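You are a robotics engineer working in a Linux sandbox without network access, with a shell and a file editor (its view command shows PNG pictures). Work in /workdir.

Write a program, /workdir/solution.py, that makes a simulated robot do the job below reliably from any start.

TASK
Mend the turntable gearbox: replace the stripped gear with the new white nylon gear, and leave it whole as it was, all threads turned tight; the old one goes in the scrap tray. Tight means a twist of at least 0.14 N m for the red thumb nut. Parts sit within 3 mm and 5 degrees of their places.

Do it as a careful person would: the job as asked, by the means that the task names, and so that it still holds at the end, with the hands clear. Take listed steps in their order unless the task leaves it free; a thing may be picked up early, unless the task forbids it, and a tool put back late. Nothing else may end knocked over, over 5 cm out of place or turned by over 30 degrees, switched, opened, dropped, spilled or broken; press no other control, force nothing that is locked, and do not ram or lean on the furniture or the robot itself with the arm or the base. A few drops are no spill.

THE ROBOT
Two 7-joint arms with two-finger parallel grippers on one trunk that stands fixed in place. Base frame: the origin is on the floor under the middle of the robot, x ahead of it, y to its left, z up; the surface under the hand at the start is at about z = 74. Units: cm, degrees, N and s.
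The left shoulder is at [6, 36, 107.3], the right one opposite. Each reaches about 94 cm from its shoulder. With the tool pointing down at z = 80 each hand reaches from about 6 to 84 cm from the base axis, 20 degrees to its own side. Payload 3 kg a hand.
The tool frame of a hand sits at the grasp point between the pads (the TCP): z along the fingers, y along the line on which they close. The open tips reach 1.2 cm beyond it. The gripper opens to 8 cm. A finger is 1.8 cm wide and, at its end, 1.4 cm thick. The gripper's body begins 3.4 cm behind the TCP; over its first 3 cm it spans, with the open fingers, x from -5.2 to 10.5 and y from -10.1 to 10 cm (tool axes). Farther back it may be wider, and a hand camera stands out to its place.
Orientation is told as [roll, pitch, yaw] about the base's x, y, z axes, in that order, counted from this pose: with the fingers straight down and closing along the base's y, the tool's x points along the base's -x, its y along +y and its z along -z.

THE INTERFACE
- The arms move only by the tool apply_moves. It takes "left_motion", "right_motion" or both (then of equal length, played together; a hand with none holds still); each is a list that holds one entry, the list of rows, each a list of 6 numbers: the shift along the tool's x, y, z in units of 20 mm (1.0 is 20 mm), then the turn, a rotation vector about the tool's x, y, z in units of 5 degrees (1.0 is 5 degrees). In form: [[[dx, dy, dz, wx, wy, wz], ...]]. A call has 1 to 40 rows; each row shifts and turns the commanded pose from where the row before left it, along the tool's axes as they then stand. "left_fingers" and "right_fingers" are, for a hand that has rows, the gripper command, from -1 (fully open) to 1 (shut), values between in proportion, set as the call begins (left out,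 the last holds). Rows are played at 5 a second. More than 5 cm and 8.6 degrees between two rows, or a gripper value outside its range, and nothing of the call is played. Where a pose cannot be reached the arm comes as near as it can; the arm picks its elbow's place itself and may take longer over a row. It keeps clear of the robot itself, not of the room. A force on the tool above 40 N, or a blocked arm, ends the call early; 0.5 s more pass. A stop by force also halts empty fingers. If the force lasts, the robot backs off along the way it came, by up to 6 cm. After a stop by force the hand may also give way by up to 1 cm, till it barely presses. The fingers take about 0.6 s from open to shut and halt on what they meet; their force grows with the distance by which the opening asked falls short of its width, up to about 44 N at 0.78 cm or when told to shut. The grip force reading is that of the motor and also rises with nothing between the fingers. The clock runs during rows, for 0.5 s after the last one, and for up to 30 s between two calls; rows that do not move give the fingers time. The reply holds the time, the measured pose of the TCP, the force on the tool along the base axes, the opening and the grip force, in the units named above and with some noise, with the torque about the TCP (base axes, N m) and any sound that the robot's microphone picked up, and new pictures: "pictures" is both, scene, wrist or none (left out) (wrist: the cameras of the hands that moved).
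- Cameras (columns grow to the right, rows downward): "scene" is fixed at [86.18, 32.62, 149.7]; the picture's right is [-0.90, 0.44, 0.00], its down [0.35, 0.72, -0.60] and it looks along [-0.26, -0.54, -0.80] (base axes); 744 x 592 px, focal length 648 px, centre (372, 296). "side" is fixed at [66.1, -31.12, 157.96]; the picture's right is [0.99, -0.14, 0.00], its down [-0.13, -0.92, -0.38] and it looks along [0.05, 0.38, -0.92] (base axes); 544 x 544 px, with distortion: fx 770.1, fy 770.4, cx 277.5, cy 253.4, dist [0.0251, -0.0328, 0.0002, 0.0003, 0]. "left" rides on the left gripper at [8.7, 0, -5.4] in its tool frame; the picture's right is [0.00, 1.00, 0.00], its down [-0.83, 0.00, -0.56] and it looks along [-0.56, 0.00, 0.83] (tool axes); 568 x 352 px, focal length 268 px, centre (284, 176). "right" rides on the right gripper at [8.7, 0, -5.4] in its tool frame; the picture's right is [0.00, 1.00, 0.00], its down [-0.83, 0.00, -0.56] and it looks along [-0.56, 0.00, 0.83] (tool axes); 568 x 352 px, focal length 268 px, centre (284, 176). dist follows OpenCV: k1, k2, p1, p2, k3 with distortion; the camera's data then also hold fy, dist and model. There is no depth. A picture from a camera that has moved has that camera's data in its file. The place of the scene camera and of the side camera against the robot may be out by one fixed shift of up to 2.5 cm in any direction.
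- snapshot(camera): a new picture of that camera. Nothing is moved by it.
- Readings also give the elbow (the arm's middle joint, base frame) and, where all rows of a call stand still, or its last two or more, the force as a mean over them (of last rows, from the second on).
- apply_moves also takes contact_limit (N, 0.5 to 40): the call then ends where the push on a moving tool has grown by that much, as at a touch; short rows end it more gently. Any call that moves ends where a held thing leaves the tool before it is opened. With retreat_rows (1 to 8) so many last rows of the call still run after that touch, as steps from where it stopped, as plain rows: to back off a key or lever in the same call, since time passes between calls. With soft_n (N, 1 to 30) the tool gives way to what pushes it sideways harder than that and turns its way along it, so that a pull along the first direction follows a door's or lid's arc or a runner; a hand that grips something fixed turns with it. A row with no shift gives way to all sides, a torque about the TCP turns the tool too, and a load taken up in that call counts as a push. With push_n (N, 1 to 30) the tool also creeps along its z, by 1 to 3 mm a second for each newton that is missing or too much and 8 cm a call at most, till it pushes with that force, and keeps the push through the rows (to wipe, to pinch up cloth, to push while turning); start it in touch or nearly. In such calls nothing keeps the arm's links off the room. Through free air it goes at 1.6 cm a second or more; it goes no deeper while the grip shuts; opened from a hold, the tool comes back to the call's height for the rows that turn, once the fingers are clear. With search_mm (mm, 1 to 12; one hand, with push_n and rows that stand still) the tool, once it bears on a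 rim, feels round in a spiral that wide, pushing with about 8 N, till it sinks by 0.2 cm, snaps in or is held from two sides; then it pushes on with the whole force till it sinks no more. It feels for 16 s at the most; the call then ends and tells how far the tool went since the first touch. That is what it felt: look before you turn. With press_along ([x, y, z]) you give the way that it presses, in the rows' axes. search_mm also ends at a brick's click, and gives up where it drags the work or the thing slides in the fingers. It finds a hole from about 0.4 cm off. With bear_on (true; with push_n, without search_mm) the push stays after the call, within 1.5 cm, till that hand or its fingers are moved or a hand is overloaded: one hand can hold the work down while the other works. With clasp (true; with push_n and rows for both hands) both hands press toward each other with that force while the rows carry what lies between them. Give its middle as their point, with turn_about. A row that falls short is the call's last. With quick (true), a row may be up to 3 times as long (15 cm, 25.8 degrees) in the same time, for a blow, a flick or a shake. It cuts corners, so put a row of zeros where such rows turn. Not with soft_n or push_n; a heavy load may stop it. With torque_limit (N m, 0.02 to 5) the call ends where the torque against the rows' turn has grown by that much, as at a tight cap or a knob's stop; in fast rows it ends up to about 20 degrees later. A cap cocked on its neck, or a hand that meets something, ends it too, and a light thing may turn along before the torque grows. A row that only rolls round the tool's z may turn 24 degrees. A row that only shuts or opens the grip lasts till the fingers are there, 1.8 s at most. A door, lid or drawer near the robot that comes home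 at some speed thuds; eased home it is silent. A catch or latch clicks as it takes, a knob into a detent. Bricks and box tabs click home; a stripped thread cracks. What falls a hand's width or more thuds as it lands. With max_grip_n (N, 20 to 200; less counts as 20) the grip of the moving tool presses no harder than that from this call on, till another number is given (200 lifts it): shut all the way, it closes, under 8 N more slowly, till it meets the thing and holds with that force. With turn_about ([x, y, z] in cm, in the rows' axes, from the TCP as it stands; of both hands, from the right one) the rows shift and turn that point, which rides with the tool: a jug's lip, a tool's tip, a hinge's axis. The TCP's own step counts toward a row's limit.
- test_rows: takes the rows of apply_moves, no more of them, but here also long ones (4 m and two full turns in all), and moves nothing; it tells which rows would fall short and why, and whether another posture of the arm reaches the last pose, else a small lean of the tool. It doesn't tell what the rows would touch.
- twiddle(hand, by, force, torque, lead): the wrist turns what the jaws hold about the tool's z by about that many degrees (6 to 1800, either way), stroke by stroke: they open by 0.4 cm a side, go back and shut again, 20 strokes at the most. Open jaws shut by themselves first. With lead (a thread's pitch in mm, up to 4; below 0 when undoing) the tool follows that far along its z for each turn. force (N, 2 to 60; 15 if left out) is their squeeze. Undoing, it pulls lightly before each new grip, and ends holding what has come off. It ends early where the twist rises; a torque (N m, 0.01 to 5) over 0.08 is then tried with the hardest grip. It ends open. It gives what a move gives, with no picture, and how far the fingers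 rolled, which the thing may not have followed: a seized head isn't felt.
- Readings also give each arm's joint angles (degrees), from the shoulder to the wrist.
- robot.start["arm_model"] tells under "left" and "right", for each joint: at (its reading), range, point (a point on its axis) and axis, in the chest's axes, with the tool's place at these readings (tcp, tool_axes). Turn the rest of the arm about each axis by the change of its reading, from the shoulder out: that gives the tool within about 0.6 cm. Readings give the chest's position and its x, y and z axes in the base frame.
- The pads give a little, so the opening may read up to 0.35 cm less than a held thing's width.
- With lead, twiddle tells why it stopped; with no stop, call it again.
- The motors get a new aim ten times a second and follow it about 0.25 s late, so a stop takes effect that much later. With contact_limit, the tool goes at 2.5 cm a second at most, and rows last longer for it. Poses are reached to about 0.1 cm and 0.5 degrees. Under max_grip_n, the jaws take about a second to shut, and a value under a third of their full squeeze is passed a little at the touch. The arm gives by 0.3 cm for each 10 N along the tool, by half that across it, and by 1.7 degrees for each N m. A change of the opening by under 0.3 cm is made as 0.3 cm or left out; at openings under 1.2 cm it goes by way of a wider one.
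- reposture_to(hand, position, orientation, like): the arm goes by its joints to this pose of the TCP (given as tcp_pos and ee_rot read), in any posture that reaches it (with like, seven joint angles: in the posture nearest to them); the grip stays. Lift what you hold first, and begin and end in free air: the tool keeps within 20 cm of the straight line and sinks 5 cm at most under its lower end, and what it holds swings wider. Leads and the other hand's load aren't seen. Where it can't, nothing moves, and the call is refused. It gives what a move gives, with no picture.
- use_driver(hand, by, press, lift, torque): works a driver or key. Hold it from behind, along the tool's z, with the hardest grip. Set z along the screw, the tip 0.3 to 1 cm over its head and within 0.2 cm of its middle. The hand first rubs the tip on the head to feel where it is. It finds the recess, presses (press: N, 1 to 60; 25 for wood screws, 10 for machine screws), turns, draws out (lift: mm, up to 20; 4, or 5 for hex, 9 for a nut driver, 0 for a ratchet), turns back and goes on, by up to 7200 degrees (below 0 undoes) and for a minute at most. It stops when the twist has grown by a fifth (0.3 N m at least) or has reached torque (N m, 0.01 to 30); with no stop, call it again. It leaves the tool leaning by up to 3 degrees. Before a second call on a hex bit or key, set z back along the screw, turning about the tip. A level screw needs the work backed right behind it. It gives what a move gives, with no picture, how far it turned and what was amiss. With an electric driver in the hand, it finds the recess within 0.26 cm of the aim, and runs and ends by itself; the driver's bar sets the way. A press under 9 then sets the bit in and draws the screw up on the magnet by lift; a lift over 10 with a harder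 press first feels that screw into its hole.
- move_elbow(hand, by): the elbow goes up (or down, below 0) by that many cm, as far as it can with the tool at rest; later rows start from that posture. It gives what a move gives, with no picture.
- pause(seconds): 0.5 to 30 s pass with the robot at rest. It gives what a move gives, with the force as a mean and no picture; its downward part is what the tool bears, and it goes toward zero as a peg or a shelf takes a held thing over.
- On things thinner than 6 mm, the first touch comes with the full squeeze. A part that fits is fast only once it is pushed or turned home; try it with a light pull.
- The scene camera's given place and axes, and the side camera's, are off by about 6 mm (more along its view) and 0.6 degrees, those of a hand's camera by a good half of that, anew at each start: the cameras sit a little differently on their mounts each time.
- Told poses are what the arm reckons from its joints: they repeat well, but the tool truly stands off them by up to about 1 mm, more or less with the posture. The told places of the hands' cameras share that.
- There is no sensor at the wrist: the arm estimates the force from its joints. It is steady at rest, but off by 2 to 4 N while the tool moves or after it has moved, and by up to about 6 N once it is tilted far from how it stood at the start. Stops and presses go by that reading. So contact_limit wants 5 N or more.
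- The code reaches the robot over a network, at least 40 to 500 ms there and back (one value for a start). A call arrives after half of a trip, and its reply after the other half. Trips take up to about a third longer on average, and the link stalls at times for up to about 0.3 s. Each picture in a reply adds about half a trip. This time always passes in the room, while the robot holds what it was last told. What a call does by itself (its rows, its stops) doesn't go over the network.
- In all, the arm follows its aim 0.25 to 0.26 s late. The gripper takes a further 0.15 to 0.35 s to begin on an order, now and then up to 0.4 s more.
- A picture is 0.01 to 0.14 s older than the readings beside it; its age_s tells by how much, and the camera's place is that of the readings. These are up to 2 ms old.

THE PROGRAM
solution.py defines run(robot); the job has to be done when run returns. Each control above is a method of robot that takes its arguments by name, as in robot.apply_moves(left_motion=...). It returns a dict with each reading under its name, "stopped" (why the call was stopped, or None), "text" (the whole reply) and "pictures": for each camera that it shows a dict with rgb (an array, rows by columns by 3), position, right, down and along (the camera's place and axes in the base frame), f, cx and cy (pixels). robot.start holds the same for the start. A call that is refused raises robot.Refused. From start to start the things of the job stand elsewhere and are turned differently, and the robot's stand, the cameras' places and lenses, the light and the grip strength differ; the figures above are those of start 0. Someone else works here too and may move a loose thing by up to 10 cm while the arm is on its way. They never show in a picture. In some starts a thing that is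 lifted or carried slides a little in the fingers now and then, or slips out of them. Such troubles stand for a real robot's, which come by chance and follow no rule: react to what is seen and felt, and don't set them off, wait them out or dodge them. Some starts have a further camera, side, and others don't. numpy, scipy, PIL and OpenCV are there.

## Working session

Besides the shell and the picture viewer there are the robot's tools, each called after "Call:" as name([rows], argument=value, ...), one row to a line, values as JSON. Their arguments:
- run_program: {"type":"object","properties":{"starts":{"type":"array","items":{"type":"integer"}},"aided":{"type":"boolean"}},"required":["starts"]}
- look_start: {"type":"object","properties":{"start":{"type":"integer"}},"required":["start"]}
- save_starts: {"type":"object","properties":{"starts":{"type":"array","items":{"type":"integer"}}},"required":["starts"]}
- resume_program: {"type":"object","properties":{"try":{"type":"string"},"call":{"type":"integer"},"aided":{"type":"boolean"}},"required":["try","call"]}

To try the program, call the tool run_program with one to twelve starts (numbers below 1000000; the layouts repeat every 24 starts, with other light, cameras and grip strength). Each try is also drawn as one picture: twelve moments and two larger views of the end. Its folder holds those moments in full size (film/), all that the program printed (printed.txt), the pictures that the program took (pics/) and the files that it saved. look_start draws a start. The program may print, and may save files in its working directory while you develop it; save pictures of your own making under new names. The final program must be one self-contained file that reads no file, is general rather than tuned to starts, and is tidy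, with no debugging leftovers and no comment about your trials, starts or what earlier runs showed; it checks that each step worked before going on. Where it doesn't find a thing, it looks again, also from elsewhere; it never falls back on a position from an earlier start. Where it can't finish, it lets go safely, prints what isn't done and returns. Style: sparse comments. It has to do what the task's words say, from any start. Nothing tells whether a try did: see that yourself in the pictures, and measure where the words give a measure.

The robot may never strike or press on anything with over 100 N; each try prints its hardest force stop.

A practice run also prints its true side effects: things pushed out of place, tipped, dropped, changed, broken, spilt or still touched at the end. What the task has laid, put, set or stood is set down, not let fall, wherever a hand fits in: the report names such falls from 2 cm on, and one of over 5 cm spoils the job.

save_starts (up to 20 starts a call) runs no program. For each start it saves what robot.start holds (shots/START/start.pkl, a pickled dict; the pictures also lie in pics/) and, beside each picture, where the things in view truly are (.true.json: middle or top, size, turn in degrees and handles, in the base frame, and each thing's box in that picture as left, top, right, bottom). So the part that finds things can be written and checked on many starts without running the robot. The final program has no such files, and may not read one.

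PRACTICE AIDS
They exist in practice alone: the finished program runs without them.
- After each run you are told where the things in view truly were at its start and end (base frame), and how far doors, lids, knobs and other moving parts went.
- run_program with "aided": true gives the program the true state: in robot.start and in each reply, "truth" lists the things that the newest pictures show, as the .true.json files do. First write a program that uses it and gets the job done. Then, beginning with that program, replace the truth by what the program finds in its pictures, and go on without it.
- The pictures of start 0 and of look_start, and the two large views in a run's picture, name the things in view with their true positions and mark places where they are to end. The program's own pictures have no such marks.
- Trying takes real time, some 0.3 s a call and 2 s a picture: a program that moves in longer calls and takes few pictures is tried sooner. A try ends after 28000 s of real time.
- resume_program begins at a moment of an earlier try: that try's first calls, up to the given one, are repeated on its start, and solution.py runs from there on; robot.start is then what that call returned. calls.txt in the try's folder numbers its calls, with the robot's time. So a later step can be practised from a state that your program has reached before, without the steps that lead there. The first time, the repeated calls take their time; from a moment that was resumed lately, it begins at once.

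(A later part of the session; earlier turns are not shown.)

```bash
cd /workdir; sed -n 981,1433p solution.py
```

```text
        raise Trouble('the gearbox cannot be located')

    def locate_tray(self, hand):
        self.put_aside(hand)
        for _ in range(4):
            xy = self.use(hand, self.tray).within_reach(self.tray)
            hand.travel(pose_at(xy, CLEAR + 4, hand.bearing(xy)))
            tray = find_tray([hand.look()])
            if tray is None:
                self.survey()
                continue
            moved, self.tray = gap(tray, self.tray), tray
            if moved < 1.0:
                return
        raise Trouble('the scrap tray cannot be located')

    # ------------------------------------------------------------ loose parts

    def approach(self, hand, part, exact=False):
        """The cost of the best grip on a loose part (crowding, lean, the tilt that would be left), and its pose."""
        place, obstacles = self.loose[part], self.obstacles(part)
        grip, axis, floor = part.grip(place), axis_of(place), part.lowest(place)
        yaws = place[3] + np.array([0, 180]) if part is COVER else heading(axis) + np.arange(0, 360, 7.5)
        holds = itertools.product((-6, -3, 0, 3, 6), (0, 1)) if part is COVER and not exact else [(0, 0)]
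        options = [(np.inf, None)]
        for (x, rise), yaw, pitch in itertools.product(holds, wrap(yaws, hand.mid_yaw(place)), [0] if exact else PITCHES):
            centre = placed([x, 0, grip.height], place)
            if hand.can_stand(centre, yaw, pitch):
                pose = np.array([*centre[:2], max(centre[2] + rise - 0.3, floor + grip.tips + tip_depth(pitch)), yaw, pitch, 0])
                ahead, across, up = axis @ turned(yaw)
                tilt = np.degrees(np.arctan2(ahead, up))
                cost = obstacles.crowding(centre[None], *pose[2:5], grip.opening)[0]
                cost += (8 + 8 * rise) * abs(across) + 0.04 * righting(pitch, tilt)[1] + (part is COVER) * max(abs(tilt - pitch) - 10, 0)
                cost += 0.015 * abs(pitch) + 0.002 * abs(yaw - hand.bearing(centre)) + 0.1 * abs(x) + 0.4 * rise
                cost += sum(np.exp(-np.abs(wrap(pose - old)[3:]).sum() / 30) for old in self.tried if gap(old, pose) < 1)
                options.append((cost, pose))
        return min(options, key=lambda option: option[0])

    def pick(self, hand, part, exact=False):
        """Take a loose part; exactly means from straight above, with the part upright in the fingers."""
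        place, pose = self.loose[part], self.approach(hand, part, exact)[1]
        if pose is None:
            raise Trouble('the %s is out of reach' % part.name)
        self.tried.append(pose.copy())
        self.use(hand, pose).travel(raised(pose, CLEAR), opening=part.grip(place).opening)
        if exact:
            found = self.measure(hand.look(), part)
            pose[:2] += found[:2] - place[:2]
            place = found
            hand.move(raised(pose, CLEAR))
        hand.lower(pose[2] + 2.2)
        if hand.look().share('wood', placed(0.5 * part.points + 0.5 * part.middle, place)) > 0.5:
            raise Trouble('the %s has been moved' % part.name)
        hand.take(part, place, pose, exact)
        del self.loose[part]
        if part in NUTS and place[2] > TABLE + COVER_Z and hand.is_anchored():
            self.mounted.add(part)
            raise Trouble('the %s is on its thread' % part.name)
        hand.shift(1.5, step=0.5)

    def measure(self, view, part):
        """The pose of a part that stands under the hand."""
        search = self.search(part, [view])
        place = search.refine(self.loose[part], (0, 1), steps=STEPS[2:])
        if search.score(place) < search.sure or gap(place, self.loose[part]) > 0.5:
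            raise Trouble('the %s is not where it was' % part.name)
        if part is NEW_GEAR:
            place, contrast = find_bore(view, place, 0.3)
            if contrast < 0.2:
                raise Trouble('the new gear shows no bore')
            place[3] = tooth_angle(view, place)
        return place

    def set_down(self, hand, spots, costs, floor=TABLE):
        """Stand what a hand holds on the best of some spots, as upright as it can be, and let go."""
        part, obstacles = hand.holding, self.obstacles()
        pitch = hand.aim[4]
        ahead, _, up = turned(0, pitch) @ hand.axes[:, 2]
        tilt = np.degrees(np.arctan2(ahead, up))
        options = []
        for lean, yaw in itertools.product({righting(pitch, tilt)[0], 0}, range(-180, 180, 15)):
            load = (part.points @ hand.axes.T + hand.offset) @ turned(yaw, lean).T
            z = floor + max(-load[:, 2].min(), tip_depth(lean))
            left = abs(wrap(tilt + lean - pitch)) * (part is not OLD_GEAR)
            cost = costs + obstacles.crowding(spots, z + 0.2, yaw, lean, hand.opening)
            cost += 0.1 * left + 0.003 * np.abs(wrap(yaw - hand.aim[3]))
            # Leave room to take it again, which for a part that tips over means at a full lean.
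            middle = load[:, :2].mean(axis=0)
            for again in [PITCHES[0], PITCHES[-1]] if left > 30 else [0] * (part is COVER):
                cost += obstacles.crowding(spots + middle, TABLE + 1.6, yaw, again, hand.opening)
                cost += 3 * ~hand.can_stand(spots + middle, yaw, again)
            xy = spots[:, None] + np.vstack([middle + k * (load[::8, :2] - middle) for k in (0.1, 0.4, 0.7, 1)])
            room = np.minimum(value_at(obstacles.room, xy), value_at(self.table.inland, xy)).min(axis=1)
            cost += 2 * np.maximum(3 - room, 0) + 20 * (room < 1) + 1e3 * ~hand.can_stand(spots, yaw, lean)
            spot = spots[np.argmin(cost)]
            options.append((cost.min(), np.array([*spot, z, wrap(yaw, hand.mid_yaw(spot)), lean, 0])))
        pose = min(options, key=lambda option: option[0])[1]
        self.use(hand, pose).travel(raised(pose, CLEAR))
        hand.lower(pose[2] + 1.6, 3.0)
        if hand.touch(floor, 15 if part is COVER else 6) < floor + 0.3:
            raise Trouble('the %s found nothing to stand on' % part.name)
        self.loose[part] = pose_at(placed(hand.offset, pose), floor, pose[3] + hand.twist() * (part is COVER))
        hand.release()
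        hand.shift(2.5, step=0.8)

    def put_aside(self, hand, receiver=None):
        """Stand whatever a hand holds on free table nearby, where it or another hand can take it again."""
        if not hand.holding:
            return
        obstacles, receiver, near = self.obstacles(), receiver or hand, hand.aim[:2]
        spots = near + np.array(list(itertools.product(np.arange(-36, 36.1, 1.5), repeat=2)))
        inland = value_at(self.table.inland, spots)
        keep = (value_at(obstacles.room, spots) > 3) & (inland > 3) & (np.abs(receiver.distance(spots) - 62) < REACH - 64)
        spots, inland = spots[keep], inland[keep]
        if not len(spots):
            raise Trouble('there is no free place on the table')
        ways = near + np.linspace(0, 1, 10)[:, None] * (spots - near)[:, None]
        costs = 0.1 * np.linalg.norm(spots - near, axis=1) + 0.3 * np.maximum(11 - inland, 0)
        costs += 2 * (np.linalg.norm(ways - self.tray[:2], axis=2).min(axis=1) < 7)
        costs += 2 * np.min([obstacles.crowding(spots, TABLE + 1.4, yaw, 0, 5.0)
                             for yaw in receiver.mid_yaw(near) + np.arange(-105, 106, 15)], axis=0)
        self.set_down(hand, spots, costs)

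    def bring(self, part, *hands, exact=True):
        """Move a part and set it upright till one of these hands can take it. Returns that hand."""
        for margin in range(2, 10):
            if holder := self.holder(part):
                self.put_aside(holder, holder if holder in hands else hands[0])
            place = self.find(part)
            costs = {hand: self.approach(hand, part)[0] + 2 * bool(hand.holding) for hand in self.hands}
            porter = min(costs, key=costs.get)
            for hand in sorted(hands, key=costs.get):
                if (stands(place) or not exact) and self.approach(hand, part, exact)[0] < costs[porter] + margin:
                    return hand
            self.put_aside(porter)
            self.pick(porter, part)
        raise Trouble('the %s cannot be set ready' % part.name)

    def fetch(self, part, *hands):
        """Take a loose part afresh, with the gearbox's pose newly measured. Returns the hand that has it."""
        hand = self.bring(part, *hands)
        self.put_aside(hand)
        self.locate(hand)
        self.pick(hand, part, exact=True)
        return hand

    def lift_off(self, hand, part, height, rise):
        """Take a part straight up from its seat."""
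        self.put_aside(hand)
        self.locate(hand)
        place = self.place(part)
        pose = pose_at(place, place[2] + height, hand.yaw_along(place, place[3]))
        hand.travel(raised(pose, CLEAR), opening=part.grip(place).opening)
        hand.take(part, place, pose)
        self.mounted.remove(part)
        hand.shift(rise, step=0.3)

    def seat(self, hand, period, depth):
        """Lower a held part over its pins, which stand this deep in it, feeling for them if it lands on top."""
        part, place = hand.holding, self.place(hand.holding)
        yaw = wrap(place[3] - hand.twist(), hand.yaw_along(place, place[3]) if period < 360 else hand.mid_yaw(place), period)
        pose = hand.placing(place, yaw)
        self.use(hand, pose).travel(raised(pose, CLEAR))
        hand.lower(pose[2] + depth + 1.4)
        hand.settle(raised(pose, pose[2] + depth + 1.1))
        if hand.touch(pose[2] - 0.6) > pose[2] + 0.25:
            hand.play([hand.aim.copy()] * 3, push_n=8, search_mm=5)
            hand.touch(pose[2] - 0.6)
        if hand.pose[2] > pose[2] + 0.25:
            # It may have slid in the fingers: feel how high it stands beside its pins.
            low = hand.pose.copy()
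            hand.shift(depth + 0.6, step=0.3)
            hand.move(raised(pose_at(along(low, 0, 0.8), yaw=yaw), hand.aim[2]))
            top = hand.touch(low[2])
            hand.shift(0.6)
            hand.settle(raised(low, hand.aim[2]))
            if top < low[2] + depth - 0.35 or hand.touch(low[2] - 0.3) > top - depth + 0.35:
                raise Trouble('the %s does not go home' % part.name)
        if hand.pose[2] < pose[2] - 0.5:
            raise Trouble('the %s does not meet its seat' % part.name)
        self.mounted.add(part)
        hand.release()
        hand.shift(2.5, step=0.5)

    # ------------------------------------------------------------ the gearbox's place

    def prepare(self):
        self.survey(self.table is not None)
        views = self.calibrate()
        self.case = case = facing(views + self.views, self.case)
        self.map_table()
        self.case = case
        if self.leads[NEW_GEAR]:
            self.loose[NEW_GEAR] = self.leads[NEW_GEAR][0]
        self.find(NEW_GEAR)
        self.locate(self.nearest(case))
        self.home = self.case.copy()

    def workable(self, pose, reach):
        studs = [along(pose, x) for x in (-STUD, STUD)]
        return all(hand.distance(pose) < reach for hand in self.hands) and all(self.nearest(xy).distance(xy) < reach for xy in studs)

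    def work_place(self):
        """The nearest place to which the gearbox can slide so that both hands can work on it."""
        field = self.obstacles(case=False).room
        plan = [[x, y, 0] for x in np.linspace(-8.5, 8.5, 9) for y in (-3.4, 0, 3.4)] + [[-6.5, 7, 0], [-3.5, 7, 0]]
        plan = placed(plan, self.case)
        room = min(2.0, value_at(field, plan).min() - 0.3)
        options = []
        for shift in itertools.product(np.arange(-18, 18.1, 0.5), repeat=2):
            shift = np.array([*shift, 0])
            if self.workable(self.case + [*shift, 0, 0, 0], REACH - 1):
                way = plan + np.linspace(0, 1, 12)[:, None, None] * shift
                squeeze = np.maximum(room - value_at(field, way), 0).max()
                overhang = (value_at(self.table.inland, plan + shift) < 1).sum()
                if overhang <= 6:
                    options.append((np.linalg.norm(shift) + 10 * squeeze + overhang, shift))
        if not options:
            raise Trouble('there is no room for the gearbox within reach')
        return self.case + [*min(options, key=lambda option: option[0])[1], 0, 0, 0]

    def slide_case(self, goal):
        """Ease the gearbox over the table by its cover, which the nuts hold."""
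        hand = min(self.hands, key=lambda h: max(h.distance(self.case), h.distance(goal)))
        self.locate(hand)
        x = min(np.arange(-4, 4.1, 0.25), key=lambda x: abs(x + 0.5) + 10 * max(
            0, max(hand.distance(along(p, x)) for p in (self.case, goal)) - REACH - 0.7))
        yaw, z = hand.yaw_along(self.case, self.case[3]), TABLE + COVER_Z + 0.3
        hand.travel(pose_at(along(self.case, x), CLEAR, yaw), opening=EDGES.opening)
        hand.lower(z + 0.3)
        hand.settle(raised(hand.aim, z), 0.04)
        hand.grip(COVER, self.place(COVER), 200)
        try:
            hand.shift(0.6, step=0.2)
            hand.move(pose_at(along(goal, x), z + 0.6, yaw + wrap(goal[3] - self.case[3])), step=0.6, turn=2.0, ease=True)
            self.case = goal.copy()
        finally:
            hand.to_height(z, step=0.2)
            hand.release()
        self.locate(hand)

    def draw_near(self):
        for slides in range(4):
            if self.workable(self.case, REACH):
                return slides and self.calibrate()
            self.slide_case(self.work_place())
        raise Trouble('the gearbox stays out of reach')

    def put_back(self):
        for _ in range(3):
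            if gap(self.case, self.home) < 0.2 and abs(wrap(self.case[3] - self.home[3])) < 1.5:
                return
            self.slide_case(self.home)
        if gap(self.case, self.home) > 1:
            raise Trouble('the gearbox is not back in its place')

    # ------------------------------------------------------------ nuts

    def nut_pose(self, hand, nut, turn):
        place = self.place(nut)
        return pose_at(place, place[2] + 1.55, hand.mid_yaw(place) + turn)

    def over_nut(self, hand, nut, turn):
        self.put_aside(hand)
        self.locate(hand)
        pose = self.nut_pose(hand, nut, turn)
        hand.travel(raised(pose, CLEAR), opening=HEAD.opening)
        hand.lower(pose[2] + 0.3)
        hand.settle(pose, 0.05)

    def stroke(self, hand, nut, sense, stiff=False):
        """Wind the wrist back, take a fresh grip on a nut and turn it: sense 1 undoes."""
        hand.release()
        hand.move(self.nut_pose(hand, nut, -sense * SWING))
        hand.grip(nut, self.place(nut), 40 if stiff else 25)
        self.undone[nut] += sense * 2 * SWING
        if stiff:
            hand.shift(0, sense * 45, turn=5.0)
        hand.shift(sense * LEAD * 2 * SWING / 360, sense * (2 * SWING - 45 * stiff))

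    def take_nut_off(self, nut):
        hand = self.nearest(self.place(nut))
        if nut in self.mounted:
            self.over_nut(hand, nut, -SWING)
            for count in range(14):
                self.stroke(hand, nut, 1, stiff=not count)
                if self.undone[nut] >= THREAD - 2 * SWING and not hand.is_anchored():
                    break
            else:
                raise Trouble('the %s does not come off' % nut.name)
            self.mounted.remove(nut)
        self.bring(nut, hand)

    def start_nut(self, hand, nut):
        """Set a held nut on its stud and turn it till a pull shows that the thread has caught."""
        self.undone[nut] = THREAD
        pose = self.nut_pose(hand, nut, SWING)
        hand.travel(raised(pose, CLEAR))
        hand.lower(pose[2] + 1.5)
        hand.settle(raised(pose, pose[2] + 1.2))
        if hand.touch(pose[2] - 0.55) > pose[2] - 0.4:
            hand.shift(-0.1)
            hand.shift(-LEAD * 2 * SWING / 360, -2 * SWING, turn=10.0)
            if hand.is_anchored():
                self.undone[nut] -= 2 * SWING
                return self.mounted.add(nut)
        raise Trouble('the %s does not catch its thread' % nut.name)

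    def tighten(self, hand, nut):
        """Run a nut down till the wrist has felt the twist twice, then nip it up as far as the pads hold."""
        while self.undone[nut] > 3 * SWING:
            self.stroke(hand, nut, -1)
        self.undone[nut], stops = 0.0, 0
        for calls in itertools.count():
            hand.release()
            hand.settle(self.nut_pose(hand, nut, 0) + [0, 0, 0.1, 0, 0, 0], 0.05)
            if stops == 2 or calls == 5:
                break
            stops += hand.twiddle(by=720, force=40, torque=TIGHT, lead=10 * LEAD)
        if not stops:
            raise Trouble('the %s does not get tight' % nut.name)
        hand.grip(nut, self.place(nut))
        hand.shift(0, -20, turn=2.0)
        hand.release()
        hand.shift(2.0, step=0.5)

    def put_nut_on(self, nut):
        hand = self.nearest(self.place(nut))
        if nut in self.mounted:
            self.over_nut(hand, nut, SWING)
        else:
            self.fetch(nut, hand)
            self.start_nut(hand, nut)
        self.tighten(hand, nut)
        views = self.locate(hand)
        pose, score = fit(views, NUT, self.place(nut), [0.2, 0.2, 1, 0, 0, 0], (12, 8, 4, 2, 2))
        if score < 0.4 or pose[2] > TABLE + NUT_Z + 0.25:
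            self.undone[nut] = THREAD
            self.take_nut_off(nut)
            raise Trouble('the %s is not down on the cover' % nut.name)

    # ------------------------------------------------------------ cover and gears

    def take_cover_off(self):
        if COVER in self.mounted:
            self.lift_off(self.left, COVER, 0.0, 2.0)
            self.park(self.left, self.case[1])
        elif self.left.holding is not COVER:
            self.bring(COVER, *self.hands)

    def in_tray(self, place):
        x, y, z = (placed(OLD_GEAR.middle, place) - self.tray[:3]) @ turned(self.tray[3])
        return abs(x) < 4.6 and abs(y) < 3.4 and z < 2.5

    def scrap_old_gear(self):
        hand = self.right
        if hand.holding is not OLD_GEAR:
            self.locate_tray(hand)
            if OLD_GEAR in self.mounted:
                self.lift_off(hand, OLD_GEAR, 2.2, 3.2)
            elif self.in_tray(self.find(OLD_GEAR)) and self.approach(hand, OLD_GEAR)[0] > 8:
                return
            else:
                self.bring(OLD_GEAR, hand, exact=False)
                self.pick(hand, OLD_GEAR)
        shifts = np.array(list(itertools.product(np.arange(-3, 3.1, 0.5), np.arange(-1.5, 1.6, 0.5), [0])))
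        self.set_down(hand, placed(shifts, self.tray)[:, :2], 0.5 * np.linalg.norm(shifts, axis=1), TABLE + TRAY_FLOOR)
        self.locate_tray(hand)
        if not self.in_tray(self.find(OLD_GEAR)):
            raise Trouble('the stripped gear is not in the tray')

    def fit_new_gear(self):
        if NEW_GEAR not in self.mounted:
            hand = self.fetch(NEW_GEAR, self.right)
            self.seat(hand, 360 / TEETH, 2.4)
            views, place = self.locate(hand), self.place(NEW_GEAR)
            if min(view.share('white', placed(cylinder(1.25, DISC_Z), place)) for view in views) < 0.6:
                raise Lost('the new gear is not on its axle', NEW_GEAR, place)

    def put_cover_on(self):
        if COVER in self.mounted:
            return
        hand = self.holder(COVER)
        if hand:
            self.locate(hand)
        else:
            hand = self.fetch(COVER, *self.hands)
        try:
            self.seat(hand, 360, 1.3)
        except Trouble:
            self.put_aside(hand)
            raise

    # ------------------------------------------------------------ the whole

    def back_off(self):
        """Let go of what is fast on the gearbox, and lift the hands."""
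        for hand in self.hands:
            with suppress(Trouble):
                if hand.holding in self.mounted | {None}:
                    hand.release()
                if hand.aim[2] < CLEAR - 0.2:
                    hand.to_height(CLEAR, step=0.8)

    def finish(self):
        self.back_off()
        for hand in self.hands:
            with suppress(Trouble):
                self.put_aside(hand)
            with suppress(Trouble):
                if hand.holding:
                    hand.touch(TABLE + 1)
                    hand.release()
                self.park(hand)

    def steps(self):
        yield 'find the parts', self.prepare
        yield 'bring the gearbox within reach', self.draw_near
        for nut in NUTS:
            yield 'take the %s off' % nut.name, partial(self.take_nut_off, nut)
        yield 'fetch the new gear', partial(self.bring, NEW_GEAR, self.right)
        yield 'take the cover off', self.take_cover_off
        yield 'put the stripped gear in the tray', self.scrap_old_gear
        yield 'fit the new gear', self.fit_new_gear
        yield 'put the cover on', self.put_cover_on
        for nut in NUTS:
            yield 'put the %s on tight' % nut.name, partial(self.put_nut_on, nut)
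        yield 'put the gearbox back in its place', self.put_back

    def attempt(self, step):
        """Try a step a few times. Returns what stood in its way, if anything."""
        for _ in range(6):
            try:
                step()
                return None
            except (Trouble, ValueError, cv2.error) as trouble:
                reason = str(trouble)
                if isinstance(trouble, Lost) and not (trouble.part is COVER and self.mounted & {*NUTS}):
                    self.mounted.discard(trouble.part)
                    self.loose[trouble.part] = trouble.place
                self.back_off()
        return reason


def run(robot):
    job = Job(robot)
    steps = list(job.steps())
    for number, (_, step) in enumerate(steps):
        reason = job.attempt(step)
        if reason:
            print('Stopped because %s. Not done: %s.' % (reason, ', '.join(name for name, _ in steps[number:])))
            break
    job.finish()
```

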